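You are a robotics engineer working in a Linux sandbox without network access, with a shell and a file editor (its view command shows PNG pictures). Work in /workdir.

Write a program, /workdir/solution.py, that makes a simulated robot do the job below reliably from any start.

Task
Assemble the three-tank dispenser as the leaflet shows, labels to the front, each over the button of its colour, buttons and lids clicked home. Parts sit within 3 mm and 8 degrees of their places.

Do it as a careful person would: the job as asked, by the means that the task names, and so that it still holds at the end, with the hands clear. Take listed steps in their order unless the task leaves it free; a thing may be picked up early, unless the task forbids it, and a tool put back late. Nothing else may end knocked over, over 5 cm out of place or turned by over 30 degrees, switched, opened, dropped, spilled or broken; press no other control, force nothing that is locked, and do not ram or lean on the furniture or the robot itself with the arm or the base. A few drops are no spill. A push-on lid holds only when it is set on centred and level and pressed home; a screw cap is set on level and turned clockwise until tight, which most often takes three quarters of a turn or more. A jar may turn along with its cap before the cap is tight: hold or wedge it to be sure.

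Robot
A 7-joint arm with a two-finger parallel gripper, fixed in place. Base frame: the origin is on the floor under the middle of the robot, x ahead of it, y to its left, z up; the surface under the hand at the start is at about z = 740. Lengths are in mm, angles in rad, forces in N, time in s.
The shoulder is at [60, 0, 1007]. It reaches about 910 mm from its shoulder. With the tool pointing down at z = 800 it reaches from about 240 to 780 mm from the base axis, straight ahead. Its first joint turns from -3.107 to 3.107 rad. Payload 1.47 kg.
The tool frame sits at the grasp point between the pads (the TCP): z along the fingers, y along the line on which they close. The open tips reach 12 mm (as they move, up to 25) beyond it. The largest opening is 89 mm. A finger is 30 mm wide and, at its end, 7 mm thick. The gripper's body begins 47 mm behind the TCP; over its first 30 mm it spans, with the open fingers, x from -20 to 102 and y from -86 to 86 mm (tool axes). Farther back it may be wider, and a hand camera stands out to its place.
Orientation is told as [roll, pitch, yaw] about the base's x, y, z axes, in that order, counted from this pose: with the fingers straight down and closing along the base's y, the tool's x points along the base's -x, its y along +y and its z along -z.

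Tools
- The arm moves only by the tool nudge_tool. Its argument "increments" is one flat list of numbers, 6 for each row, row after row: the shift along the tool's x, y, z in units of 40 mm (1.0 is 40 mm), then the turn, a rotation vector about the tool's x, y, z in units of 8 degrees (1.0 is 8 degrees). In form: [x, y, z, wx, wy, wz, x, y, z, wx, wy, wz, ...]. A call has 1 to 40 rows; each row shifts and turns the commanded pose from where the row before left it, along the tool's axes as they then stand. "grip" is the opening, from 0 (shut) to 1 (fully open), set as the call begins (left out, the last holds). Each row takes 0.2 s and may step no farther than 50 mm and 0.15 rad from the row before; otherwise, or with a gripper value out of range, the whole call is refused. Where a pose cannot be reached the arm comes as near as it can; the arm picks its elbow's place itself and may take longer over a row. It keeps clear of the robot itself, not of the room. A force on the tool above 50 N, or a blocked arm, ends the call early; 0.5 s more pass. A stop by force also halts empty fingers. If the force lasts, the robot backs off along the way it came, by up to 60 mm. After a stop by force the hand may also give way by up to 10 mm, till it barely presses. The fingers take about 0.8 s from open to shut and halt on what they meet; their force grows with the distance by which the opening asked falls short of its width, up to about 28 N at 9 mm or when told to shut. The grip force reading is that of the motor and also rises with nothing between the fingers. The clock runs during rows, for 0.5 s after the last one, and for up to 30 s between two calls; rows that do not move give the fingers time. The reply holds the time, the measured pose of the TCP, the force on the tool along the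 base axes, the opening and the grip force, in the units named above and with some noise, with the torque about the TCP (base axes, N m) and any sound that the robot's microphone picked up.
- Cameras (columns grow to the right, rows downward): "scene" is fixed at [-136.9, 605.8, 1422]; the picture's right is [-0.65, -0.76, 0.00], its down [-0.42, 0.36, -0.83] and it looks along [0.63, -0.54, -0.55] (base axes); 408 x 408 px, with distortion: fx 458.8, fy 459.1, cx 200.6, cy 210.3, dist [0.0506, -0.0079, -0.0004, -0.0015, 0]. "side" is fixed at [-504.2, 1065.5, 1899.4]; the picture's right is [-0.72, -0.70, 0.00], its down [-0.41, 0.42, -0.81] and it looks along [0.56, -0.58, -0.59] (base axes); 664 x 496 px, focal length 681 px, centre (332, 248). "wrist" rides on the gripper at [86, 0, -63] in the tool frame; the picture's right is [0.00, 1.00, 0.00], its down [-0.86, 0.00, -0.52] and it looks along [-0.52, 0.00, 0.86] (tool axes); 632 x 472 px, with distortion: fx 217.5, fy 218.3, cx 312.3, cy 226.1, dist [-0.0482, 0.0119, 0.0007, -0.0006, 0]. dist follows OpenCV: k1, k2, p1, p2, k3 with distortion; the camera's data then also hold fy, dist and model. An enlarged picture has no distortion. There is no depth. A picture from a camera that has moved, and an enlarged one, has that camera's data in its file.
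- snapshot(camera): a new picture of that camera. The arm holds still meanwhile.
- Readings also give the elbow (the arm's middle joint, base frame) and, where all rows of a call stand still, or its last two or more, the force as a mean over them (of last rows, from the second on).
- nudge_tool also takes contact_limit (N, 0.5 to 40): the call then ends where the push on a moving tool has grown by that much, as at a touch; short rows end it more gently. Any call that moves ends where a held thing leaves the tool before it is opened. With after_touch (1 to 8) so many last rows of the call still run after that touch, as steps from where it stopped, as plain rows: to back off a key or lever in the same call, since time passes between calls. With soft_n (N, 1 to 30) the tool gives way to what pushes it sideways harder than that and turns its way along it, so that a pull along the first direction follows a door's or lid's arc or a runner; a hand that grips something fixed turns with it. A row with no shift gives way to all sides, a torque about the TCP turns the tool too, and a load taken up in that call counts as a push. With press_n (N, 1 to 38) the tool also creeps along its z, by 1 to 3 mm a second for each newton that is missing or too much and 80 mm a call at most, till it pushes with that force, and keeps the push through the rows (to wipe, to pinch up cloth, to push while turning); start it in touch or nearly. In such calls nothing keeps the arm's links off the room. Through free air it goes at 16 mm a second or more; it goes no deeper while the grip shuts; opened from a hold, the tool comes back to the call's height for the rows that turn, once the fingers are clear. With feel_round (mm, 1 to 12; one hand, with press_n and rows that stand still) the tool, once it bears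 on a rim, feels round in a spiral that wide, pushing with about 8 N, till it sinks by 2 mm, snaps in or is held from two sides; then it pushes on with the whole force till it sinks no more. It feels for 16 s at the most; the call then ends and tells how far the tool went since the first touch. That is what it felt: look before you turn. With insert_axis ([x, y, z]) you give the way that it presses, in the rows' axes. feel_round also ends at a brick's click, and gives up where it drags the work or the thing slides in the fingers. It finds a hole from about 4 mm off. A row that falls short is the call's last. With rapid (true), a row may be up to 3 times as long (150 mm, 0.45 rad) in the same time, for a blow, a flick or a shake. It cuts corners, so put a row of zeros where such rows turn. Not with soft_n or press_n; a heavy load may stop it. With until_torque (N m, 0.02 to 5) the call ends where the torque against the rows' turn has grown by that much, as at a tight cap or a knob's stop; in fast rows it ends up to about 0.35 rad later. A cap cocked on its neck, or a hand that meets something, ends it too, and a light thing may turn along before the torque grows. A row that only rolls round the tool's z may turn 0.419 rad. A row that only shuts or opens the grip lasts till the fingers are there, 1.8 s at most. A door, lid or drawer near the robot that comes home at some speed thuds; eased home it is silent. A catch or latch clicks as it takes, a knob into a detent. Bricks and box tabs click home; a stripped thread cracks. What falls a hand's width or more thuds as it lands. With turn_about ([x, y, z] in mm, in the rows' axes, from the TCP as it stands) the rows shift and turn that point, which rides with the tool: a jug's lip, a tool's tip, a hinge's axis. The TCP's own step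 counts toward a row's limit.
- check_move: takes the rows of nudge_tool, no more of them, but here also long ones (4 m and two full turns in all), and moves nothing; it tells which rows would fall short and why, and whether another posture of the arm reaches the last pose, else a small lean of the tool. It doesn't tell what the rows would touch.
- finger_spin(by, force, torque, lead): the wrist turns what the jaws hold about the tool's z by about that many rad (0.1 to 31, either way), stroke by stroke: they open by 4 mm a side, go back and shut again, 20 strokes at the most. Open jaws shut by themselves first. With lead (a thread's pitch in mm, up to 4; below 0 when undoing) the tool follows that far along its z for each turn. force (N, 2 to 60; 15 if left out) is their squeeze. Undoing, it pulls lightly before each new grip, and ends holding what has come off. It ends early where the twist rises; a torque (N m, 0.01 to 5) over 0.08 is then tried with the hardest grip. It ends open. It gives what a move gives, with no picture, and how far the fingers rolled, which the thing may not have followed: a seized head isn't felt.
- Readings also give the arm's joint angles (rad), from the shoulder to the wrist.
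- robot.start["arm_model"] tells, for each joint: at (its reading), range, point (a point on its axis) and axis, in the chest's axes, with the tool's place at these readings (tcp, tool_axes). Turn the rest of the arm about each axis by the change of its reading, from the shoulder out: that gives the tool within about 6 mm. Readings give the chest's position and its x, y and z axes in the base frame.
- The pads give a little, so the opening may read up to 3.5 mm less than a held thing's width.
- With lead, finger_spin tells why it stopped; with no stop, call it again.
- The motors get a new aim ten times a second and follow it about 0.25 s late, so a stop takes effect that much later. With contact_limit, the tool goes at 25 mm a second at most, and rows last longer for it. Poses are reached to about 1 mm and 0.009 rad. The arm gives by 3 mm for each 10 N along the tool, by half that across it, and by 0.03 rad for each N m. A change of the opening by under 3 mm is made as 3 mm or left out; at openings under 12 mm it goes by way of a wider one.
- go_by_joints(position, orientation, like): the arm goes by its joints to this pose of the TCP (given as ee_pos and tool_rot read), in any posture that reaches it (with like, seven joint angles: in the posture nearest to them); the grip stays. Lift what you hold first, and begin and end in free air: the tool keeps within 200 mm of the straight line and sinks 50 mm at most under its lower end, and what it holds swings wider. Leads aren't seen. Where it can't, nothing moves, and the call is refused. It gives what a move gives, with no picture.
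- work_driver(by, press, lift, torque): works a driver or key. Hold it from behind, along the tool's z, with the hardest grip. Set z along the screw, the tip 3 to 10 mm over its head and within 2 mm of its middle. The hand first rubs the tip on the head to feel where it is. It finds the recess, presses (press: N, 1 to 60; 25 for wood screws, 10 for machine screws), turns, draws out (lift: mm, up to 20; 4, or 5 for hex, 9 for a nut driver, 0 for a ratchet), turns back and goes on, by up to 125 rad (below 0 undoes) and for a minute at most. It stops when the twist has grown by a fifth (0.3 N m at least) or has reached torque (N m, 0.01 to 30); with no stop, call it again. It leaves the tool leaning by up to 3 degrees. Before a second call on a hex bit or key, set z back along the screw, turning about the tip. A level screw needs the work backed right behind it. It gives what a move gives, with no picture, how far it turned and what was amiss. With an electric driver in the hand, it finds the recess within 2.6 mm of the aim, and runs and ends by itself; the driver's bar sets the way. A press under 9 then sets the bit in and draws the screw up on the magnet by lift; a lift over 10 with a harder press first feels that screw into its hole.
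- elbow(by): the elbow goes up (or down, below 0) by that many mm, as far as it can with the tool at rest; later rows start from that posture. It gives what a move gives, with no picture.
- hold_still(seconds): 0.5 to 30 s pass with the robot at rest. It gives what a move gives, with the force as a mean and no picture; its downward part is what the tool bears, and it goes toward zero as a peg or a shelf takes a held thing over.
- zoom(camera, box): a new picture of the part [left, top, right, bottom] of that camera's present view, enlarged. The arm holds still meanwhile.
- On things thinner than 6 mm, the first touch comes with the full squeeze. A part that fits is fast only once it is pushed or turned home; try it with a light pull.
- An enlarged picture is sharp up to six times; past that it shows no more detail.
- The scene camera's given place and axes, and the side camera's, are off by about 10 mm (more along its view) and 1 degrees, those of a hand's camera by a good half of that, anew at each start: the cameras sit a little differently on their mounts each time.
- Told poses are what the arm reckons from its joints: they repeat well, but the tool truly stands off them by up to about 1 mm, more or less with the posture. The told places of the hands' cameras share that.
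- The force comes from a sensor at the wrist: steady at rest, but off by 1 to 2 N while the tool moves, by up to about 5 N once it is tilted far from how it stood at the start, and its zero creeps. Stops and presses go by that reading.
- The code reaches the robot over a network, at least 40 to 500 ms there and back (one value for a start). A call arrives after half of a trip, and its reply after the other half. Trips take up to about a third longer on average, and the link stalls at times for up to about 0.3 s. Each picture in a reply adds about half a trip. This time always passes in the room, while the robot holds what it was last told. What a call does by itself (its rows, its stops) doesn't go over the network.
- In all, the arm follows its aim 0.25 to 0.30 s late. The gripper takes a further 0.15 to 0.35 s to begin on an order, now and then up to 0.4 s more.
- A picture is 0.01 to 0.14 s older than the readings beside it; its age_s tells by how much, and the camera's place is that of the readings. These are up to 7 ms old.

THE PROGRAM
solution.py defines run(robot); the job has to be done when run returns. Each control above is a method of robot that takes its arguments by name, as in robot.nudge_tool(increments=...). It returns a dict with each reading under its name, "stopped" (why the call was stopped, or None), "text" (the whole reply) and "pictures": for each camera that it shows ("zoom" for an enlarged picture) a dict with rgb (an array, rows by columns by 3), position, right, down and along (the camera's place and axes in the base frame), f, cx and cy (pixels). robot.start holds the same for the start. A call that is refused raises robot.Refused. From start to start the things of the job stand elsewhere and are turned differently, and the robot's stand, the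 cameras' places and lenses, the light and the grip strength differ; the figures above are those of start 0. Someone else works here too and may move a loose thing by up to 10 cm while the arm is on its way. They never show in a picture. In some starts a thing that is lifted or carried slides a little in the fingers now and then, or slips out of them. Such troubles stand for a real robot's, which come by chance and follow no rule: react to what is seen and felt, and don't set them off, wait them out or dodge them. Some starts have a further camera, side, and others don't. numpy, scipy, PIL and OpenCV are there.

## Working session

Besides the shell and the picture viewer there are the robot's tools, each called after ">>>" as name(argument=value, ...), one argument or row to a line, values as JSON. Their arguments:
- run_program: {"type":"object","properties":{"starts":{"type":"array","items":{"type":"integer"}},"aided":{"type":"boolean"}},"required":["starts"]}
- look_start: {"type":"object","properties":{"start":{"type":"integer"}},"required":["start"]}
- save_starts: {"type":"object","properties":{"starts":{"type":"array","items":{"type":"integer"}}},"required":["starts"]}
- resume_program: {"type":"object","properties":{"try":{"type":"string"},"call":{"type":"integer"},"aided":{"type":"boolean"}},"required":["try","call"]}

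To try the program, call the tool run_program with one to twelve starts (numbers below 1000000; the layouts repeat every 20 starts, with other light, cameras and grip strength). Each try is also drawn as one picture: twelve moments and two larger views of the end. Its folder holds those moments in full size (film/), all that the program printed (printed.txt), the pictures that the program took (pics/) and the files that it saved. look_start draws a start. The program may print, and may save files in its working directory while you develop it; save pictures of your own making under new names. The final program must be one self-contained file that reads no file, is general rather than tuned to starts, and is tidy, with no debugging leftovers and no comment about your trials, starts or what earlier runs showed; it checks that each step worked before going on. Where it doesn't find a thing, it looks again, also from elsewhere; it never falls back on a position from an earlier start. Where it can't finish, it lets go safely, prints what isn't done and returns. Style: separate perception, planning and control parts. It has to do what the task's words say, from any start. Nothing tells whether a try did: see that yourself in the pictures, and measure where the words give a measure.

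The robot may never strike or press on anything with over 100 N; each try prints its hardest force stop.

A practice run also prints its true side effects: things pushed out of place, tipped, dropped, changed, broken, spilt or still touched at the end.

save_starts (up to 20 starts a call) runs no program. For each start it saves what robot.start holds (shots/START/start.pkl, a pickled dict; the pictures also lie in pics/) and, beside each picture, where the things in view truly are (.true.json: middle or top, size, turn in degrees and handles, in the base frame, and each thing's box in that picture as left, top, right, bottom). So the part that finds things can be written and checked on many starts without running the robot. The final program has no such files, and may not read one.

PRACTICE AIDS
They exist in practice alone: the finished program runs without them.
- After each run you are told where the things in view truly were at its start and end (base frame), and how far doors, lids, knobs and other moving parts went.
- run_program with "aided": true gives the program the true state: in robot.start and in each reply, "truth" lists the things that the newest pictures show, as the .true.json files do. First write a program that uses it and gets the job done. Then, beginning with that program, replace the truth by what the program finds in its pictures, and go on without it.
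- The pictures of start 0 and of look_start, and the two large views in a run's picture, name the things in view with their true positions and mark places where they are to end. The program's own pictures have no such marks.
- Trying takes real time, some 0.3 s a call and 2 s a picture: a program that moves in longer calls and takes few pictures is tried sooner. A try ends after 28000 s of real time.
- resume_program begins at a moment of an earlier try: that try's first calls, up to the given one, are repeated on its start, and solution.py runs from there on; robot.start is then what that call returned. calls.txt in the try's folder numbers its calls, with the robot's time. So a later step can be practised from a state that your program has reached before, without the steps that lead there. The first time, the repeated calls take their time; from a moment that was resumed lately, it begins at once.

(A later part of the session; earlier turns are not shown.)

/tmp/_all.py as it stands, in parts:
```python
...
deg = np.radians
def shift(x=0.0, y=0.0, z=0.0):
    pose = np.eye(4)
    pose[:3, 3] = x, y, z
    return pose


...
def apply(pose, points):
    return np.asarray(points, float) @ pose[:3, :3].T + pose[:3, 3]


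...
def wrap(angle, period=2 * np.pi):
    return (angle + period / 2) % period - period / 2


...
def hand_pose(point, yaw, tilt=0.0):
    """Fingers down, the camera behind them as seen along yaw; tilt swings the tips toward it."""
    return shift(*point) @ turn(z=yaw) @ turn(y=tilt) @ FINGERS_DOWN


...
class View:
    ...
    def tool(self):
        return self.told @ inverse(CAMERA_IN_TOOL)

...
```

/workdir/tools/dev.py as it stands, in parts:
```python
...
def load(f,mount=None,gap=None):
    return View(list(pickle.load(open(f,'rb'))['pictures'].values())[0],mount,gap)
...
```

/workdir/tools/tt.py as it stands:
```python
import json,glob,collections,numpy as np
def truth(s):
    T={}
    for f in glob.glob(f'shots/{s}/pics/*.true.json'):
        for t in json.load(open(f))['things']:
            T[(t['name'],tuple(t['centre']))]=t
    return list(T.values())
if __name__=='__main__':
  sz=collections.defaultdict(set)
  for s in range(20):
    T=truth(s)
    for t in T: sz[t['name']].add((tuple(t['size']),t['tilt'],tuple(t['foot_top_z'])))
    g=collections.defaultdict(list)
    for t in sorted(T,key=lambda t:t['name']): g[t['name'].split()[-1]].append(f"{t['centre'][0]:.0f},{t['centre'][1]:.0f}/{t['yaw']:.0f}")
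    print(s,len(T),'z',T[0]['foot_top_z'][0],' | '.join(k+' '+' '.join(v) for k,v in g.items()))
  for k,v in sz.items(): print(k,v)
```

View /workdir/start0/pics/000_scene.png

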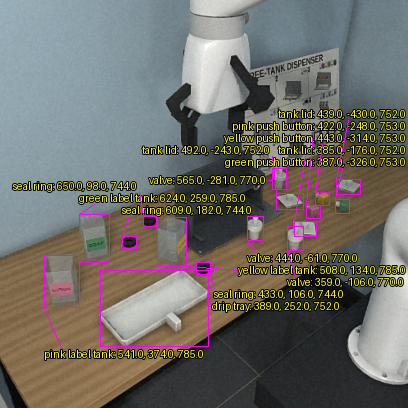

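```bash
cd /workdir; python3 tools/tt.py; cat solution.py; cat tools/lib0.py; python3 -c "
import pickle
d=pickle.load(open('shots/0/start.pkl','rb'))
print({k:(v if k not in ('pictures','text') else None) for k,v in d.items()})
print(d['text'][:3000] if 'text' in d else '')
"
```

```text
0 16 z 740.0 tray 389,252/-90 | tank 624,259/-110 541,374/-121 508,134/-65 | button 387,-326/-69 422,-248/-103 443,-314/-86 | ring 609,182/-131 650,98/-12 433,106/165 | lid 385,-176/-136 492,-243/-107 439,-430/105 | valve 565,-281/-42 444,-61/-110 359,-106/175
1 16 z 740.0 tray 465,166/-123 | tank 661,223/-108 596,339/62 618,123/-77 | button 465,-384/-86 428,-257/-66 388,-316/-85 | ring 740,1/137 729,81/6 523,344/-175 | lid 498,-238/-98 529,-337/-104 559,-420/-118 | valve 486,-112/154 619,-279/161 678,-90/-132
2 16 z 740.0 tray 307,252/-59 | tank 584,242/-65 519,337/105 500,160/-101 | button 252,-317/-89 311,-310/-94 242,-372/-103 | ring 577,-86/58 588,92/-34 562,28/58 | lid 345,-246/-162 431,-336/-80 337,-374/-76 | valve 315,-27/100 570,-169/-135 442,-432/145
3 16 z 740.0 tray 417,374/67 | tank 558,285/-84 648,390/152 543,195/70 | button 445,-209/-95 345,-235/-114 347,-343/-107 | ring 358,147/-113 677,201/-118 670,279/148 | lid 549,-219/-126 447,-300/-65 408,-411/-102 | valve 516,-446/100 384,54/-15 564,-292/11
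4 16 z 740.0 tray 458,247/-114 | tank 670,307/66 728,392/94 612,214/-61 | button 406,-157/-109 388,-211/-85 402,-264/-60 | ring 425,36/145 688,55/148 520,423/50 | lid 480,-221/-71 483,-303/-104 601,-342/51 | valve 710,-110/-68 604,-222/-150 468,-47/-163
5 16 z 740.0 tray 441,337/74 | tank 675,193/-72 572,384/-12 589,194/-104 | button 415,-314/-118 333,-252/-96 392,-390/-81 | ring 685,2/-43 653,76/38 397,90/-59 | lid 363,-181/-81 510,-353/-17 410,-467/-48 | valve 404,5/71 540,-266/160 666,-146/92
6 15 z 740.0 tray 398,239/-93 | tank 627,348/-61 619,441/-172 622,184/-93 | button 334,-270/-121 330,-67/-95 290,-373/-95 | ring 527,283/166 647,80/-80 326,17/-147 | lid 505,-223/-131 438,-314/-91 454,-382/-93 | valve 521,-356/-84 344,-486/-148
7 15 z 740.0 tray 74,513/-76 | tank 280,431/-23 337,581/-51 376,469/-31 | button 521,20/-33 483,63/-53 595,-45/-29 | ring 488,470/170 155,677/-31 | lid 565,118/-50 611,57/-48 688,-51/-57 | valve 719,-133/161 397,190/-152 630,-113/-118
8 15 z 740.0 tray 364,204/-10 | tank 590,226/-133 602,359/-74 557,124/-103 | button 335,-302/-70 311,-191/-87 297,-390/-111 | ring 298,-102/66 403,430/-41 351,27/-40 | lid 409,-262/-88 405,-353/-80 400,-435/-94 | valve 482,-298/-66 443,-559/-10
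9 16 z 740.0 tray 530,338/85 | tank 585,163/-91 680,439/87 667,208/69 | button 474,-258/-89 471,-210/-80 442,-333/-75 | ring 507,31/121 735,126/165 775,285/179 | lid 520,-107/-79 552,-275/-97 546,-398/-46 | valve 764,-1/-168 628,-205/-150 518,-477/-65
10 16 z 740.0 tray 431,226/81 | tank 657,213/-100 620,331/70 554,121/10 | button 367,-358/-91 447,-197/-110 347,-471/-99 | ring 695,-94/-51 701,2/28 421,56/-96 | lid 476,-316/-145 455,-405/-79 429,-478/-95 | valve 412,-572/-15 364,-178/-54 525,-455/99
11 16 z 740.0 tray 318,309/-108 | tank 509,313/-159 506,449/133 466,200/-83 | button 244,-278/-85 273,-197/-89 287,-369/-69 | ring 587,78/130 289,127/-179 551,134/86 | peg 268,694/-90 | lid 387,-178/-110 413,-269/-175 335,-278/-67 | valve 426,-413/139 402,-513/111
12 16 z 740.0 tray 463,167/-92 | tank 597,206/-93 578,330/-118 646,29/-108 | button 413,-419/-86 396,-306/-110 400,-529/-100 | ring 471,-193/100 633,110/23 461,-6/45 | lid 553,-359/-124 504,-454/-100 486,-549/-116 | valve 699,-180/148 455,-257/-26 429,-623/-117
13 16 z 740.0 tray 499,163/-100 | tank 721,154/-106 650,287/8 629,125/-91 | button 412,-394/-83 449,-219/-62 385,-462/-86 | ring 711,-94/-170 644,202/111 556,321/69 | lid 486,-305/-101 480,-411/-87 456,-511/-72 | valve 387,-193/114 468,-157/-88 504,-596/141
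14 16 z 740.0 tray 439,266/-67 | tank 730,153/-85 619,366/-18 653,198/-29 | button 398,-271/-102 404,-225/-96 407,-390/-103 | ring 710,-39/-158 444,103/-12 582,183/-168 | lid 436,-137/93 482,-210/-79 494,-318/81 | valve 468,-483/45 395,-451/146 469,-15/119
15 16 z 740.0 tray 552,206/91 | tank 692,181/-80 763,245/-92 756,42/-126 | button 559,-400/-103 506,-342/-59 555,-486/-99 | ring 776,131/-36 532,386/-135 779,-173/47 | lid 461,-248/-96 641,-299/-61 622,-522/-11 | valve 631,-384/-135 707,-71/44 455,-548/64
16 16 z 740.0 tray 389,219/75 | tank 588,210/-75 552,296/130 627,91/-94 | button 384,-431/-87 387,-263/-80 309,-424/-85 | ring 641,-99/151 598,-10/151 624,292/-103 | lid 355,-190/21 388,-362/-117 344,-534/16 | valve 400,-70/39 644,-189/-55 492,-401/-118
17 15 z 740.0 tray 599,-45/-119 | tank 643,-217/-133 773,-143/110 551,-317/-174 | button 59,-481/-122 146,-371/-125 39,-547/-126 | ring 372,-523/-140 400,-113/-143 | lid 189,-489/-173 162,-577/-131 -9,-591/147 | valve 497,-463/161 15,-694/145 105,-646/-60
18 15 z 740.0 tray 387,162/75 | tank 686,144/-73 549,271/-65 523,138/-65 | button 419,-247/-95 405,-297/-68 374,-367/-55 | ring 691,5/-24 461,349/87 696,212/18 | lid 398,-176/-126 492,-294/-73 433,-478/-54 | valve 564,-427/55 533,-562/36
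19 16 z 740.0 tray 499,-22/52 | tank 675,-236/-128 736,-165/-11 500,-199/-136 | button 73,-385/-121 161,-371/-123 27,-416/-106 | ring 460,-401/140 639,-91/-26 716,-71/66 | lid 218,-408/-132 137,-468/-112 33,-545/-71 | valve 334,-178/-108 173,-539/100 411,-463/-86
drip tray {((200.0, 120.0, 24.0), 0, (740.0, 764.0))}
valve {((36.0, 36.0, 60.0), 0, (740.0, 800.0))}
seal ring {((32.0, 32.0, 8.0), 0, (740.0, 748.0))}
green label tank {((50.0, 50.0, 90.0), 0, (740.0, 830.0))}
yellow label tank {((50.0, 50.0, 90.0), 0, (740.0, 830.0))}
pink label tank {((50.0, 50.0, 90.0), 0, (740.0, 830.0))}
green push button {((26.0, 26.0, 32.0), 90, (740.0, 766.0))}
tank lid {((51.0, 51.0, 25.0), 0, (740.0, 765.0))}
yellow push button {((26.0, 26.0, 32.0), 90, (740.0, 766.0))}
pink push button {((26.0, 26.0, 32.0), 90, (740.0, 766.0))}
short peg {((23.0, 23.0, 37.0), 0, (749.0, 786.0))}
"""Assembles the three-tank dispenser: tray, buttons, valves, seal rings, tanks and lids.

Parts of this file: geometry and shapes, perception, planning, control, and the job itself.
Lengths are in mm, angles in rad, forces in N. Poses are 4 x 4 matrices in the base frame.
"""
import functools
import itertools
from dataclasses import dataclass, field

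import cv2
import numpy as np
from scipy import ndimage
from scipy.spatial import ConvexHull
from scipy.spatial.transform import Rotation


# ======================================================================================
# Geometry
# ======================================================================================

UP = np.array([0.0, 0.0, 1.0])
FINGERS_DOWN = np.diag([-1.0, 1.0, -1.0, 1.0])
deg = np.radians


def shift(x=0.0, y=0.0, z=0.0):
    pose = np.eye(4)
    pose[:3, 3] = x, y, z
    return pose


def turn(x=0.0, y=0.0, z=0.0):
    pose = np.eye(4)
    pose[:3, :3] = Rotation.from_rotvec([x, y, z]).as_matrix()
    return pose


def twist(six):
    return shift(*six[:3]) @ turn(*six[3:])


def untwist(pose):
    return np.r_[pose[:3, 3], Rotation.from_matrix(pose[:3, :3]).as_rotvec()]


def inverse(pose):
    back = np.eye(4)
    back[:3, :3] = pose[:3, :3].T
    back[:3, 3] = -pose[:3, :3].T @ pose[:3, 3]
    return back


def apply(pose, points):
    return np.asarray(points, float) @ pose[:3, :3].T + pose[:3, 3]


def adjoint(pose):
    """Carries a small twist from the pose's own axes into its parent's."""
    rot = pose[:3, :3]
    return np.block([[rot, np.cross(pose[:3, 3], rot.T).T], [np.zeros((3, 3)), rot]])


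def heading(pose, axis=0):
    return float(np.arctan2(pose[1, axis], pose[0, axis]))


def lean(pose):
    return float(np.arccos(np.clip(pose[2, 2], -1, 1)))


def wrap(angle, period=2 * np.pi):
    return (angle + period / 2) % period - period / 2


def apart(a, b):
    return float(np.linalg.norm(a[:3, 3] - b[:3, 3]))


def between(a, b, part):
    """The pose that lies this part of the way from a to b."""
    pose = a @ turn(*untwist(inverse(a) @ b)[3:] * part)
    pose[:3, 3] = a[:3, 3] + part * (b[:3, 3] - a[:3, 3])
    return pose


def hand_pose(point, yaw, tilt=0.0):
    """Fingers down, the camera behind them as seen along yaw; tilt swings the tips toward it."""
    return shift(*point) @ turn(z=yaw) @ turn(y=tilt) @ FINGERS_DOWN


class Piece:
    """A convex piece of a shape: the hull of some points, grown by a radius.

    A flat piece is only an outline on a face; a solid one also hides what lies behind it.
    """

    def __init__(self, points, radius=0.0, drawn=True):
        self.points, self.radius, self.drawn = np.asarray(points, float), radius, drawn
        self.solid = np.linalg.matrix_rank(self.points - self.points[0], 1e-6) == 3
        if self.solid:
            planes = ConvexHull(self.points).equations
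            self.planes = planes[np.unique(planes.round(4), axis=0, return_index=True)[1]]
            self.planes[:, 3] -= radius

    def depth(self, points):
        """About the distance of points from the piece; negative inside."""
        return (points @ self.planes[:, :3].T + self.planes[:, 3]).max(-1)

    def hides(self, eye, points, skin=0.35):
        """Tells which points the piece, less a thin skin, hides from the eye."""
        start = self.planes[:, :3] @ eye + self.planes[:, 3] + skin
        slope = (points - eye) @ self.planes[:, :3].T
        slope[np.abs(slope) < 1e-9] = 1e-9
        cut = -start / slope
        enter = np.where(slope < 0, cut, 0.0).max(1).clip(0)
        return enter < np.where(slope > 0, cut, 1.0).min(1).clip(None, 1)


def box(xs, ys, zs, radius=0.0, **more):
    spans = [sorted({min(s) + radius, max(s) - radius}) for s in (xs, ys, zs)]
    return Piece(list(itertools.product(*spans)), radius, **more)


def lathe(profile, at=(0, 0, 0), axis=2, sides=32, **more):
    """A round piece from (radius, height) pairs, about the z axis or the x axis."""
    angle = np.arange(sides) * 2 * np.pi / sides
    points = np.array([(r * np.cos(a), r * np.sin(a), h) for r, h in profile for a in angle])
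    return Piece(np.roll(points, 1 if axis == 0 else 0, 1) + at, **more)


def slab(half_x, half_y, corner, heights, **more):
    """An upright prism whose ground plan is a rectangle with rounded corners."""
    angle = (np.arange(4)[:, None] + np.linspace(0, 1, 5)).ravel() * np.pi / 2
    signs = np.repeat([(1, 1), (-1, 1), (-1, -1), (1, -1)], 5, 0)
    plan = signs * (half_x - corner, half_y - corner) + corner * np.c_[np.cos(angle), np.sin(angle)]
    return Piece([(x, y, z) for z in heights for x, y in plan], **more)


import numpy as np, pickle, cv2
from scipy.spatial.transform import Rotation as Rot
R0=np.diag([-1.,1,-1])
def rpy2R(r): return Rot.from_euler('xyz',r).as_matrix()@R0
def R2rpy(R): return Rot.from_matrix(R@R0).as_euler('xyz')
def Rz(a): return Rot.from_euler('z',a).as_matrix()
def ori(yaw=0,pitch=0,roll=0): return rpy2R(np.radians([roll,pitch,yaw]))
class A:
    def __init__(s,robot):
        s.r=robot; s.last=robot.start; s.n=0
        s.p=np.array(s.last['ee_pos']); s.R=rpy2R(s.last['tool_rot'])
    def upd(s,o,v=True):
        s.last=o; s.p=np.array(o['ee_pos']); s.R=rpy2R(o['tool_rot'])
        if v: print('  ',o['text'].replace('\n',' | ')[:700], list(o.get('pictures',{})))
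        return o
    def rows(s,p,R,step=40,ang=0.13):
        p=np.array(p,float)
        rv=Rot.from_matrix(s.R.T@R).as_rotvec()
        n=int(max(1,np.ceil(np.linalg.norm(p-s.p)/step),np.ceil(np.linalg.norm(rv)/ang)))
        rows=[];Rc=s.R
        for i in range(n):
            rows.append(list(Rc.T@(p-s.p)/n/40)+list(rv/n/np.radians(8)))
            Rc=Rc@Rot.from_rotvec(rv/n).as_matrix()
        return rows
    def move(s,p,R=None,step=40,**k):
        if R is None: R=s.R
        rows=s.rows(p,R,step)
        print('move',np.round(p,1),np.degrees(R2rpy(R)).round(1),k)
        for i in range(0,len(rows),40):
            o=s.upd(s.r.nudge_tool(increments=[float(x) for r in rows[i:i+40] for x in r],**k))
            if o['stopped']: break
        return o
    def save(s,o,name):
        pickle.dump({k:v for k,v in o.items()},open(f'{name}.pkl','wb'))
    def snap(s,cam='wrist',name=None):
        o=s.r.snapshot(camera=cam); s.n+=1
        s.save(o,name or f'snap{s.n:02d}'); return o
    def zoom(s,box,cam='wrist',name=None):
        o=s.r.zoom(camera=cam,box=[int(b) for b in box]); s.n+=1
        s.save(o,name or f'snap{s.n:02d}'); return o
def proj(c,P):
    d=np.atleast_2d(P)-c['position']
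    x=d@c['right']/(d@c['along']); y=d@c['down']/(d@c['along'])
    k=c.get('dist',np.zeros(5)); r2=x*x+y*y; g=1+k[0]*r2+k[1]*r2*r2
    xd=x*g+2*k[2]*x*y+k[3]*(r2+2*x*x); yd=y*g+k[2]*(r2+2*y*y)+2*k[3]*x*y
    return np.stack([c['f']*xd+c['cx'],c.get('fy',c['f'])*yd+c['cy']],1)
def zoom_at(a,P,rad,cam='wrist',name=None):
    c=a.r.snapshot(camera=cam)['pictures'][cam] if cam not in a.last.get('pictures',{}) else a.last['pictures'][cam]
    u=proj(c,P)[0]; r=rad*c['f']/((np.array(P)-c['position'])@c['along'])
    return a.zoom([max(0,u[0]-r*1.33),max(0,u[1]-r),min(c['rgb'].shape[1],u[0]+r*1.33),min(c['rgb'].shape[0],u[1]+r)],cam,name)
class Kin:
    def __init__(s,start):
        m=start['arm_model']; s.at=np.array(m['at']); s.rng=np.array(m['range'])
        C=np.array(start['chest axes']).T; c=np.array(start['chest position'])
        s.pt=np.array(m['point'])@C.T+c; s.ax=np.array(m['axis'])@C.T; s.ax/=np.linalg.norm(s.ax,axis=1)[:,None]
        s.tcp=C@np.array(m['tcp'])+c; s.R=Rot.from_matrix(C@np.array(m['tool_axes']).T).as_matrix()
    def fk(s,q):
        R=np.eye(3);t=np.zeros(3);P=[];A=[]
        Rs=Rot.from_rotvec(s.ax*(np.array(q)-s.at)[:,None]).as_matrix()
        for i in range(7):
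            P.append(R@s.pt[i]+t);A.append(R@s.ax[i])
            t=t+R@(s.pt[i]-Rs[i]@s.pt[i]);R=R@Rs[i]
        return R@s.tcp+t,R@s.R,np.array(P),np.array(A)
    def ik(s,p,R,q0,pref=None,it=80):
        q=np.array(q0,float);lo,hi=s.rng[:,0]+0.2,s.rng[:,1]-0.2
        pref=q.copy() if pref is None else np.array(pref)
        for k in range(it):
            pp,RR,P,A=s.fk(q)
            e=np.r_[(p-pp)/300,Rot.from_matrix(R@RR.T).as_rotvec()]
            J=np.vstack([np.cross(A,pp-P).T/300,A.T])
            Ji=J.T@np.linalg.inv(J@J.T+1e-4*np.eye(6))
            dq=Ji@e+((np.eye(7)-Ji@J)@(pref-q)*0.3 if k<it-20 else 0)
            q=np.clip(q+dq*min(1,0.4/np.abs(dq).max()),lo,hi)
        return q,np.linalg.norm(e)
    def best(s,p,R,cur):
        az=np.arctan2(p[1],p[0]-60);out=[]
        for sw in (0,0.5,-0.5,1,-1):
            for j7 in (-2.4,0,2.4):
                q,e=s.ik(np.array(p,float),R,[az+sw,0,-sw,1.3,0,1.3,j7])
                if e<1e-3:
                    out.append((abs(q[2])+abs(q[4])+0.15*np.abs(q-cur).sum()+3*(q[5]<0),q))
        return min(out,key=lambda t:t[0])[1] if out else None
def goto(a,K,p,R):
    q=K.best(np.array(p,float),R,np.array(a.last['joint angles']))
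    print('goto',np.round(p),np.degrees(R2rpy(R)).round(),None if q is None else q.round(3))
    if q is None: return None
    try:
        o=a.r.go_by_joints(position=[float(x) for x in p],orientation=[float(x) for x in R2rpy(R)],like=[float(x) for x in q])
    except a.r.Refused as e:
        print('refused',e);return None
    return a.upd(o)
def tool(yaw,tilt):
    return Rz(np.radians(yaw))@Rot.from_euler('y',np.radians(tilt)).as_matrix()@R0
def look(a,K,P,dist,yaw,tilt,off=0):
    R=tool(yaw,tilt); an=np.radians(31.1-off); d=R@np.array([-np.sin(an),0,np.cos(an)])
    return goto(a,K,np.array(P)-dist*d-R@np.array([86,0,-63.]),R)
def run(robot):
    a=A(robot);K=Kin(robot.start); log=open('log.txt','w')
    def P(*x): print(*x,file=log,flush=True)
    up=a.upd
    def upd(o,v=False):
        up(o,False); P(o['t'],o['ee_pos'],o['tool_rot'],o['force'],o['joint angles'],np.round(o['elbow']),o['stopped'],[k+str(o[k]) for k in o if k not in ('stopped','text','t','ee_pos','tool_rot','force','moment','finger_gap','grip_force','joint angles','elbow',"joints allow a turn about the tool's z of",'chest position','chest axes','truth','pictures','mean force')]); return o
    a.upd=upd
    def cam():
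        c=robot.snapshot(camera='wrist')['pictures']['wrist']; T=np.eye(4); T[:3,:3]=np.stack([c['right'],c['down'],c['along']],1); T[:3,3]=c['position']
        T=T@inverse(np.array([[0.0, -0.85586, -0.51721, 86.2],[1.0, 0.0, 0.0, 0.0],[0.0, -0.51721, 0.85586, -63.9],[0.0, 0.0, 0.0, 1.0]])); P('   cam',T[:3,3].round(2),(R2rpy(T[:3,:3])*1000).round(1))
    cam()
    for p,y in (([550,-55,950],0),([550,-135,900],0),([550,25,900],0),([550,25,950],0),([420,-250,900],60),([420,-250,850],120),([450,-55,900],120),([500,-55,950],20),([550,-55,950],0),([550,25,900],0),([550,-135,900],0)):
        a.move(p,tool(y,0))
    o=robot.check_move(increments=[0,0,-2,0,0,0, 0,0,0,0,0,10]); P(o)
    o=robot.check_move(increments=[0,0,-2,0,0,0, 0,0,0,0,0,-10]); P(o)
    o=robot.check_move(increments=[-10,0,0,0,0,0]); P(o)
    cam()
    for i in range(3): upd(robot.nudge_tool(increments=[0]*6)); cam()
    for i in range(4): upd(robot.nudge_tool(increments=[0.3/40,0,0,0,0,0.1/8])); cam()
    a.move([400,0,900],tool(10,0)); a.move([380,20,790],tool(10,0),grip=0.4); cam()
    P(a.move([380,20,755],step=2,contact_limit=3)['text']); cam()
    upd(robot.nudge_tool(increments=[0]*12)); cam()
    for i in range(4): upd(robot.nudge_tool(increments=[0,0,-0.5/40,0,0,0]+[0]*12)); cam()
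    for i in range(5): upd(robot.nudge_tool(increments=[0,0,1/40,0,0,0]+[0]*12)); cam()
    a.move([380,20,800])
import numpy as np, pickle, cv2
from scipy.spatial.transform import Rotation as Rot
R0=np.diag([-1.,1,-1])
def rpy2R(r): return Rot.from_euler('xyz',r).as_matrix()@R0
def R2rpy(R): return Rot.from_matrix(R@R0).as_euler('xyz')
def Rz(a): return Rot.from_euler('z',a).as_matrix()
def ori(yaw=0,pitch=0,roll=0): return rpy2R(np.radians([roll,pitch,yaw]))
class A:
    def __init__(s,robot):
        s.r=robot; s.last=robot.start; s.n=0
        s.p=np.array(s.last['ee_pos']); s.R=rpy2R(s.last['tool_rot'])
    def upd(s,o,v=True):
        s.last=o; s.p=np.array(o['ee_pos']); s.R=rpy2R(o['tool_rot'])
        if v: print('  ',o['text'].replace('\n',' | ')[:700], list(o.get('pictures',{})))
        return o
    def rows(s,p,R,step=40,ang=0.13):
        p=np.array(p,float)
        rv=Rot.from_matrix(s.R.T@R).as_rotvec()
        n=int(max(1,np.ceil(np.linalg.norm(p-s.p)/step),np.ceil(np.linalg.norm(rv)/ang)))
        rows=[];Rc=s.R
        for i in range(n):
            rows.append(list(Rc.T@(p-s.p)/n/40)+list(rv/n/np.radians(8)))
            Rc=Rc@Rot.from_rotvec(rv/n).as_matrix()
        return rows
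    def move(s,p,R=None,step=40,**k):
        if R is None: R=s.R
        rows=s.rows(p,R,step)
        print('move',np.round(p,1),np.degrees(R2rpy(R)).round(1),k)
        for i in range(0,len(rows),40):
            o=s.upd(s.r.nudge_tool(increments=[float(x) for r in rows[i:i+40] for x in r],**k))
            if o['stopped']: break
        return o
    def save(s,o,name):
        pickle.dump({k:v for k,v in o.items()},open(f'{name}.pkl','wb'))
    def snap(s,cam='wrist',name=None):
        o=s.r.snapshot(camera=cam); s.n+=1
        s.save(o,name or f'snap{s.n:02d}'); return o
    def zoom(s,box,cam='wrist',name=None):
        o=s.r.zoom(camera=cam,box=[int(b) for b in box]); s.n+=1
        s.save(o,name or f'snap{s.n:02d}'); return o
def proj(c,P):
    d=np.atleast_2d(P)-c['position']
    x=d@c['right']/(d@c['along']); y=d@c['down']/(d@c['along'])
    k=c.get('dist',np.zeros(5)); r2=x*x+y*y; g=1+k[0]*r2+k[1]*r2*r2
    xd=x*g+2*k[2]*x*y+k[3]*(r2+2*x*x); yd=y*g+k[2]*(r2+2*y*y)+2*k[3]*x*y
    return np.stack([c['f']*xd+c['cx'],c.get('fy',c['f'])*yd+c['cy']],1)
def zoom_at(a,P,rad,cam='wrist',name=None):
    c=a.r.snapshot(camera=cam)['pictures'][cam] if cam not in a.last.get('pictures',{}) else a.last['pictures'][cam]
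    u=proj(c,P)[0]; r=rad*c['f']/((np.array(P)-c['position'])@c['along'])
    return a.zoom([max(0,u[0]-r*1.33),max(0,u[1]-r),min(c['rgb'].shape[1],u[0]+r*1.33),min(c['rgb'].shape[0],u[1]+r)],cam,name)
{'stopped': None, 'text': None, 't': 0.0, 'ee_pos': [359.4, 155.9, 1102.8], 'tool_rot': [0.002, -0.004, -0.002], 'force': [0.0, 0.0, 0.0], 'moment': [0.0, 0.0, 0.0], 'finger_gap': 88.8, 'grip_force': 0.1, 'joint angles': [1.143, -0.548, -0.473, 2.091, -0.241, 1.546, -2.405], 'elbow': [35.0, -112.8, 1280.9], 'chest position': [0.1, -0.0, 1007.0], 'chest axes': [[1.0, -0.0004, 0.0], [0.0004, 1.0, 0.0], [0.0, 0.0, 1.0]], 'pictures': None, 'arm_model': {'at': [1.14267, -0.54803, -0.47316, 2.09021, -0.24086, 1.54654, -2.40454], 'range': [[-3.05433, 3.05433], [-2.02458, 2.05949], [-3.05433, 3.05433], [-0.05236, 3.15905], [-3.05433, 3.05433], [-1.65806, 3.10669], [-3.05433, 3.05433]], 'point': [[60.0, 0.0, 0.0], [60.0, 0.0, 0.0], [-3.4, -138.9, 250.1], [35.0, -112.5, 274.4], [302.3, 104.8, 342.5], [302.3, 104.8, 342.5], [358.9, 155.9, 245.7]], 'axis': [[0.0, 0.0, 1.0], [-0.9098, 0.4151, 0.0], [-0.2163, -0.474, 0.8536], [-0.6483, 0.7234, 0.2374], [0.7411, 0.6711, -0.0211], [-0.6713, 0.7412, -0.0011], [0.0031, 0.0013, -1.0]], 'slides': [False, False, False, False, False, False, False], 'tcp': [359.4, 156.1, 95.9], 'tool_axes': [[-1.0, 0.0011, -0.0031], [0.0011, 1.0, 0.0013], [0.0031, 0.0013, -1.0]]}}
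t: 0.0
ee_pos: [359.4, 155.9, 1102.8]
tool_rot: [0.002, -0.004, -0.002]
force: [0.0, 0.0, 0.0]
moment: [0.0, 0.0, 0.0]
finger_gap: 88.8
grip_force: 0.1
joint angles: [1.143, -0.548, -0.473, 2.091, -0.241, 1.546, -2.405]
elbow: [35.0, -112.8, 1280.9]
chest position: [0.1, -0.0, 1007.0]
chest axes: [[1.0, -0.0004, 0.0], [0.0004, 1.0, 0.0], [0.0, 0.0, 1.0]]
```

```bash
cd /workdir; cat > src/50_planning.py <<'EOF'
# ======================================================================================
# Planning: postures, clearances and routes
# ======================================================================================

class Kinematics:
    """The arm's model, for choosing postures and for checking what a joint move sweeps."""

    def __init__(self, start):
        model, chest = start["arm_model"], shift(*start["chest position"])
        chest[:3, :3] = np.array(start["chest axes"]).T
        self.zero, self.limits = np.array(model["at"]), np.array(model["range"]).T
        self.points = apply(chest, model["point"])
        self.axes = np.array(model["axis"]) @ chest[:3, :3].T
        self.axes /= np.linalg.norm(self.axes, axis=1, keepdims=True)
        self.tool = chest @ shift(*model["tcp"])
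        self.tool[:3, :3] = Rotation.from_matrix(
            chest[:3, :3] @ np.array(model["tool_axes"]).T).as_matrix()
        self.shoulder = self.points[0]

    def forward(self, angles):
        """Tool poses, joint points and joint axes for rows of joint angles."""
        count = len(angles)
        vectors = (angles - self.zero)[..., None] * self.axes
        turns = Rotation.from_rotvec(vectors.reshape(-1, 3)).as_matrix().reshape(count, 7, 3, 3)
        chain, step = np.tile(np.eye(4), (2, count, 1, 1))
        points, axes = np.empty((2, count, 7, 3))
        for joint, (point, axis) in enumerate(zip(self.points, self.axes)):
            points[:, joint] = chain[:, :3, :3] @ point + chain[:, :3, 3]
            axes[:, joint] = chain[:, :3, :3] @ axis
            step[:, :3, :3], step[:, :3, 3] = turns[:, joint], point - turns[:, joint] @ point
            chain = chain @ step
        return chain @ self.tool, points, axes

    def solve(self, poses, seeds, relax=True):
        """Joint angles near the seeds for these poses, and how awkward each is (inf: no reach)."""
        poses, angles = np.array(poses), np.array(seeds, float)
        low, high = self.limits
        for count in range(45 if relax else 12):
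            tools, points, axes = self.forward(angles)
            twisted = poses[:, :3, :3] @ tools[:, :3, :3].transpose(0, 2, 1)
            error = np.c_[(poses - tools)[:, :3, 3] / 300, Rotation.from_matrix(twisted).as_rotvec()]
            slopes = np.dstack([np.cross(axes, tools[:, None, :3, 3] - points) / 300, axes])
            wish = np.zeros_like(angles)
            if relax and count < 37:
                wish = 1.5 * (angles.clip(low + 0.5, high - 0.5) - angles) - angles * ELBOW_PULL
            rest = error - np.einsum("nji,nj->ni", slopes, wish)
            square = slopes.transpose(0, 2, 1) @ slopes + 1e-4 * np.eye(6)
            step = wish + (slopes @ np.linalg.solve(square, rest[..., None]))[..., 0]
            angles += step / np.maximum(np.abs(step).max(1, keepdims=True) / 0.35, 1)
            angles = angles.clip(low + 0.2, high - 0.2)
        strain = np.abs(angles - angles.clip(low + 0.5, high - 0.5)).sum(1)
        cost = 2 * strain + 0.5 * np.abs(angles[:, 4]) + 3 * (angles[:, 3] - 2.75).clip(0)
        return angles, np.where((np.linalg.norm(error, axis=1) < 3e-3) & (angles[:, 5] > -0.6),
                                cost, np.inf)

    def postures(self, poses, now):
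        """For each pose an elbow-up posture, with the last joint wound the easier way."""
        poses = np.array(poses)
        bearing = np.arctan2(*(poses[:, :3, 3] - self.shoulder)[:, 1::-1].T)
        roll = wrap(bearing - np.arctan2(-poses[:, 0, 1], poses[:, 1, 1]) + np.pi)
        seeds = np.tile([0, 0, 0, 1.3, 0, 1.3, 0], (2, len(poses), 1))
        seeds[..., 0], seeds[..., 6] = bearing, (roll, roll - 2 * np.pi * np.sign(roll))
        angles, cost = self.solve(np.concatenate([poses, poses]), seeds.reshape(-1, 7))
        angles, cost = angles.reshape(2, -1, 7), cost.reshape(2, -1)
        best = np.argmin(cost + 0.04 * np.abs(angles - now).max(2), 0), np.arange(len(poses))
        return angles[best], cost[best]


ELBOW_PULL = np.array([0, 0, 0.1, 0, 0.2, 0, 0])
EOF
cat > /tmp/k1.py <<'EOF'
import sys; sys.path.insert(0,'/workdir/tools')
from dev import *
import time
st=pickle.load(open('shots/0/start.pkl','rb'))
K=Kinematics(st); now=np.array(st['joint angles'])
P=[];L=[]
for p in ([400,0,780],[480,0,780],[600,0,780],[450,0,865],[550,0,865],[660,0,865],[460,0,1000],[550,0,1000],[660,0,1000],[660,0,1060],[780,0,770],[800,0,770],[830,0,770],[320,0,770],[320,0,900]):
  for y,t in ((0,0),(0,-15),(180,0)):
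    P.append(hand_pose(p,deg(y),deg(t))); L.append((p,y,t))
t0=time.time(); A,C=K.postures(P,now); print(time.time()-t0)
for l,a,c in zip(L,A,C): print(l,a,round(c,2),K.forward(a[None])[1][0,3].round())
print(K.limits)
EOF
python3 /tmp/k1.py
```

```text
0.020242929458618164
([400, 0, 780], 0, 0) [ 0.39 -0.03 -0.4   2.72 -0.03  0.45 -2.85] inf [ 105.   -3. 1301.]
([400, 0, 780], 0, -15) [ 0.66 -0.1  -0.8   2.9  -0.56  0.06 -2.74] 1.59 [  89.  -25. 1302.]
([400, 0, 780], 180, 0) [ 0.   -0.03 -0.    2.72  0.    0.45 -0.  ] 0.11 [ 105.   -0. 1301.]
([480, 0, 780], 0, 0) [-1.03  0.36  0.99  2.41 -0.54  0.6  -2.75] 0.66 [ 165.  -88. 1271.]
([480, 0, 780], 0, -15) [-0.77  0.17  0.67  2.63 -0.57  0.14 -2.71] 0.6 [ 148.  -40. 1288.]
([480, 0, 780], 180, 0) [ 0.    0.19  0.    2.43  0.    0.52 -0.  ] 0.0 [ 166.   -0. 1285.]
([600, 0, 780], 0, 0) [-0.65  0.63  0.72  1.92 -0.57  0.8  -2.76] 0.7 [ 244.  -98. 1219.]
([600, 0, 780], 0, -15) [-0.52  0.47  0.49  2.18 -0.59  0.33 -2.71] 0.6 [ 222.  -65. 1248.]
([600, 0, 780], 180, 0) [ 0.    0.49  0.    1.95  0.    0.7  -0.  ] 0.0 [ 245.   -0. 1240.]
([450, 0, 865], 0, 0) [ 1.17 -0.27 -1.16  2.47 -0.35  0.81 -2.85] inf [  82.  -73. 1295.]
([450, 0, 865], 0, -15) [ 0.78 -0.35 -0.85  2.69 -0.55  0.48 -2.74] 0.72 [  40.  -76. 1294.]
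([450, 0, 865], 180, 0) [ 0.   -0.11  0.    2.48  0.    0.77 -0.  ] 0.0 [  80.   -0. 1304.]
([550, 0, 865], 0, 0) [-1.07  0.44  1.15  2.09 -0.51  0.93 -2.78] 0.7 [ 171. -104. 1263.]
([550, 0, 865], 0, -15) [-0.89  0.11  0.89  2.37 -0.19  0.45 -2.85] inf [ 133.  -25. 1294.]
([550, 0, 865], 180, 0) [ 0.    0.19  0.    2.11  0.    0.83 -0.  ] 0.0 [ 168.   -0. 1284.]
([660, 0, 865], 0, 0) [-0.63  0.7   0.82  1.59 -0.56  1.1  -2.81] 0.79 [ 258.  -96. 1208.]
([660, 0, 865], 0, -15) [-0.69  0.51  0.76  1.9  -0.57  0.65 -2.76] 0.7 [ 220.  -85. 1244.]
([660, 0, 865], 180, 0) [0.   0.53 0.   1.61 0.   1.   0.  ] 0.0 [ 254.   -0. 1233.]
([460, 0, 1000], 0, 0) [ 1.28 -0.61 -1.05  2.18 -0.53  1.33 -2.68] 0.53 [  62. -152. 1263.]
([460, 0, 1000], 0, -15) [ 0.87 -0.63 -0.74  2.43 -0.55  1.   -2.71] 0.58 [  -4. -131. 1266.]
([460, 0, 1000], 180, 0) [ 0.   -0.25  0.    2.21  0.    1.19 -0.  ] 0.0 [  38.   -0. 1304.]
([550, 0, 1000], 0, 0) [-0.27  0.05  0.28  1.89 -0.01  1.2  -2.85] inf [ 126.   -4. 1297.]
([550, 0, 1000], 0, -15) [ 1.32 -0.41 -1.18  2.15 -0.52  0.94 -2.77] 0.68 [  82. -109. 1283.]
([550, 0, 1000], 180, 0) [ 0.    0.05  0.    1.89  0.    1.2  -0.  ] 0.0 [ 127.   -0. 1297.]
([660, 0, 1000], 0, 0) [-0.65  0.62  0.96  1.34 -0.5   1.43 -2.85] 0.85 [ 242.  -84. 1227.]
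([660, 0, 1000], 0, -15) [-0.94  0.44  1.12  1.72 -0.5   0.99 -2.82] 0.79 [ 184.  -89. 1262.]
([660, 0, 1000], 180, 0) [0.   0.44 0.   1.36 0.   1.34 0.  ] 0.0 [ 233.   -0. 1249.]
([660, 0, 1060], 0, 0) [-0.58  0.63  0.96  1.13 -0.5   1.61 -2.85] inf [ 249.  -71. 1226.]
([660, 0, 1060], 0, -15) [-0.93  0.41  1.15  1.58 -0.45  1.15 -2.85] inf [ 180.  -81. 1267.]
([660, 0, 1060], 180, 0) [0.   0.46 0.   1.15 0.   1.52 0.  ] 0.0 [ 238.   -0. 1245.]
([780, 0, 770], 0, 0) [-0.18  1.31  0.61  0.61 -0.6   1.32 -2.85] inf [ 355.  -25. 1040.]
([780, 0, 770], 0, -15) [-0.35  1.01  0.53  1.28 -0.64  0.74 -2.81] 0.84 [ 325.  -70. 1123.]
([780, 0, 770], 180, 0) [0.   1.25 0.   0.64 0.   1.25 0.  ] 0.0 [ 355.   -0. 1050.]
([800, 0, 770], 0, 0) [-0.11  1.27  0.34  0.63 -0.34  1.27 -2.85] inf [ 355.  -16. 1046.]
([800, 0, 770], 0, -15) [-0.32  1.09  0.54  1.13 -0.64  0.8  -2.85] 0.9 [ 335.  -62. 1101.]
([800, 0, 770], 180, 0) [ 0.    1.25  0.    0.63 -0.    1.26  0.  ] inf [ 355.   -0. 1048.]
([830, 0, 770], 0, 0) [-0.04  1.32  0.15  0.52 -0.15  1.31 -2.85] inf [ 357.   -4. 1030.]
([830, 0, 770], 0, -15) [-0.24  1.26  0.58  0.81 -0.66  0.94 -2.85] inf [ 351.  -42. 1055.]
([830, 0, 770], 180, 0) [-0.    1.32  0.    0.52 -0.    1.31  0.  ] inf [ 357.   -0. 1030.]
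([320, 0, 770], 0, 0) [ 0.72 -0.33 -0.89  2.96 -0.6   0.46 -2.74] inf [  40.  -72. 1295.]
([320, 0, 770], 0, -15) [ 0.17 -0.42 -0.52  2.96 -0.91  0.15 -2.59] inf [ -13.  -39. 1293.]
([320, 0, 770], 180, 0) [ 0.   -0.24  0.    2.96 -0.    0.39 -0.  ] inf [  42.   -0. 1304.]
([320, 0, 900], 0, 0) [ 0.7  -0.86 -0.68  2.8  -0.55  1.14 -2.67] 0.95 [ -68. -152. 1228.]
([320, 0, 900], 0, -15) [ 0.51 -1.12 -0.58  2.96 -0.68  0.99 -2.65] inf [-139. -145. 1174.]
([320, 0, 900], 180, 0) [ 0.   -0.69  0.    2.83 -0.    1.   -0.  ] 0.59 [ -86.   -0. 1266.]
[[-3.05 -2.02 -3.05 -0.05 -3.05 -1.66 -3.05]
 [ 3.05  2.06  3.05  3.16  3.05  3.11  3.05]]
```

```bash
cd /workdir; python3 - <<'EOF'
s=open('src/50_planning.py').read()
a=s.index('    def solve(self'); b=s.index('    def postures')
s=s[:a]+'''    def solve(self, poses, seeds, rounds=24):
        """Joint angles from these seeds for these poses, and how awkward each is (inf: no reach)."""
        poses, angles = np.array(poses), np.array(seeds, float)
        low, high = self.limits
        for firmness in np.geomspace(30, 3e4, rounds):
            tools, points, axes = self.forward(angles)
            twisted = poses[:, :3, :3] @ tools[:, :3, :3].transpose(0, 2, 1)
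            error = np.c_[(poses - tools)[:, :3, 3] / 300, Rotation.from_matrix(twisted).as_rotvec()]
            slopes = np.dstack([np.cross(axes, tools[:, None, :3, 3] - points) / 300, axes])
            strain = angles.clip(low + 0.45, high - 0.45) - angles
            matrix = firmness * slopes @ slopes.transpose(0, 2, 1)
            matrix += np.eye(7) * (0.5 + ELBOW_PULL + 12 * (strain != 0))[:, None]
            vector = firmness * slopes @ error[..., None]
            vector += (12 * strain - ELBOW_PULL * angles)[..., None]
            step = np.linalg.solve(matrix, vector)[..., 0]
            angles += step / np.maximum(np.abs(step).max(1, keepdims=True) / 0.35, 1)
        strain = np.abs(angles.clip(low + 0.45, high - 0.45) - angles)
        reached = (np.linalg.norm(error, axis=1) < 4e-3) & (strain.max(1) < 0.3) & (angles[:, 5] > -0.7)
        return angles, np.where(reached, 3 * strain.sum(1) + 0.5 * np.abs(angles[:, 4]), np.inf)

'''+s[b:]
s=s.replace("ELBOW_PULL = np.array([0, 0, 0.1, 0, 0.2, 0, 0])","ELBOW_PULL = np.array([0, 0, 0.25, 0, 1.0, 0, 0])")
s=s.replace("""        seeds[..., 0], seeds[..., 6] = bearing, (roll, roll - 2 * np.pi * np.sign(roll))
""","""        seeds[..., 6] = roll, roll - 2 * np.pi * np.sign(roll)
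        swivel = 2 * (seeds[..., 6] - seeds[..., 6].clip(-2.6, 2.6)).clip(-0.5, 0.5)
        seeds[..., 0], seeds[..., 2], seeds[..., 4] = bearing - swivel, swivel, 0.6 * swivel
""")
open('src/50_planning.py','w').write(s)
EOF
python3 /tmp/k1.py | awk 'NR==1 || !/180, 0\)/'
```

```text
0.01174473762512207
([400, 0, 780], 0, 0) [ 1.46 -0.31 -1.56  2.68 -0.63  0.55 -2.69] 0.56 [ 103.  -95. 1286.]
([400, 0, 780], 0, -15) [ 0.75 -0.11 -0.91  2.89 -0.63  0.07 -2.69] 1.12 [  89.  -30. 1302.]
([480, 0, 780], 0, 0) [ 1.99 -0.45 -2.03  2.39 -0.69  0.66 -2.64] 0.46 [ 164. -116. 1261.]
([480, 0, 780], 0, -15) [-0.8   0.18  0.7   2.62 -0.6   0.14 -2.69] 0.55 [ 148.  -43. 1288.]
([600, 0, 780], 0, 0) [-0.71  0.67  0.78  1.92 -0.64  0.82 -2.72] 0.66 [ 244. -109. 1214.]
([600, 0, 780], 0, -15) [-0.54  0.47  0.51  2.18 -0.62  0.34 -2.69] 0.57 [ 222.  -68. 1247.]
([450, 0, 865], 0, 0) [ 1.37 -0.47 -1.34  2.45 -0.6   0.9  -2.69] 0.54 [  85. -130. 1273.]
([450, 0, 865], 0, -15) [ 0.84 -0.37 -0.91  2.69 -0.61  0.49 -2.7 ] 0.6 [  40.  -85. 1292.]
([550, 0, 865], 0, 0) [ 1.96 -0.6  -1.83  2.07 -0.7   1.02 -2.65] 0.49 [ 175. -144. 1241.]
([550, 0, 865], 0, -15) [ 1.78 -0.36 -1.79  2.33 -0.67  0.55 -2.66] 0.51 [ 134.  -99. 1278.]
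([660, 0, 865], 0, 0) [-0.7   0.76  0.94  1.58 -0.66  1.15 -2.75] 0.77 [ 260. -113. 1197.]
([660, 0, 865], 0, -15) [-0.75  0.55  0.83  1.9  -0.64  0.68 -2.72] 0.67 [ 220.  -96. 1239.]
([460, 0, 1000], 0, 0) [ 1.3  -0.62 -1.06  2.18 -0.55  1.34 -2.67] 0.47 [  63. -157. 1260.]
([460, 0, 1000], 0, -15) [ 0.91 -0.65 -0.77  2.43 -0.58  1.01 -2.68] 0.53 [  -2. -139. 1263.]
([550, 0, 1000], 0, 0) [ 1.81 -0.64 -1.48  1.85 -0.65  1.4  -2.66] 0.5 [ 152. -154. 1244.]
([550, 0, 1000], 0, -15) [ 1.4  -0.5  -1.23  2.14 -0.62  0.99 -2.69] 0.57 [  87. -132. 1272.]
([660, 0, 1000], 0, 0) [-0.74  0.73  1.16  1.32 -0.66  1.49 -2.78] 0.85 [ 249. -106. 1212.]
([660, 0, 1000], 0, -15) [-1.02  0.54  1.26  1.71 -0.64  1.05 -2.74] 0.74 [ 189. -114. 1250.]
([660, 0, 1060], 0, 0) [-0.65  0.73  1.18  1.12 -0.67  1.67 -2.81] 0.94 [ 256.  -89. 1212.]
([660, 0, 1060], 0, -15) [-1.03  0.56  1.37  1.56 -0.65  1.22 -2.76] 0.78 [ 189. -115. 1250.]
([780, 0, 770], 0, 0) [-0.2   1.33  0.69  0.61 -0.69  1.34 -2.96] inf [ 355.  -27. 1038.]
([780, 0, 770], 0, -15) [-0.4   1.04  0.6   1.27 -0.73  0.76 -2.78] 0.88 [ 325.  -79. 1118.]
([800, 0, 770], 0, 0) [-0.19  1.34  0.52  0.58 -0.52  1.34 -2.97] inf [ 355.  -31. 1030.]
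([800, 0, 770], 0, -15) [-0.36  1.12  0.63  1.12 -0.74  0.83 -2.81] 0.98 [ 335.  -72. 1095.]
([830, 0, 770], 0, 0) [-0.17  1.37  0.46  0.51 -0.47  1.36 -2.99] inf [ 356.  -26. 1019.]
([830, 0, 770], 0, -15) [-0.27  1.28  0.66  0.81 -0.74  0.96 -2.89] 1.22 [ 351.  -47. 1052.]
([320, 0, 770], 0, 0) [ 0.8  -0.36 -0.99  2.95 -0.67  0.48 -2.68] 1.31 [  39.  -84. 1292.]
([320, 0, 770], 0, -15) [-0.   -0.26 -0.29  3.15 -0.81 -0.   -2.63] inf [  32.  -15. 1303.]
([320, 0, 900], 0, 0) [ 0.72 -0.87 -0.69  2.8  -0.56  1.15 -2.66] 0.72 [ -68. -155. 1226.]
([320, 0, 900], 0, -15) [ 0.51 -1.11 -0.58  3.01 -0.68  0.99 -2.65] inf [-138. -145. 1176.]
[[-3.05 -2.02 -3.05 -0.05 -3.05 -1.66 -3.05]
 [ 3.05  2.06  3.05  3.16  3.05  3.11  3.05]]
```

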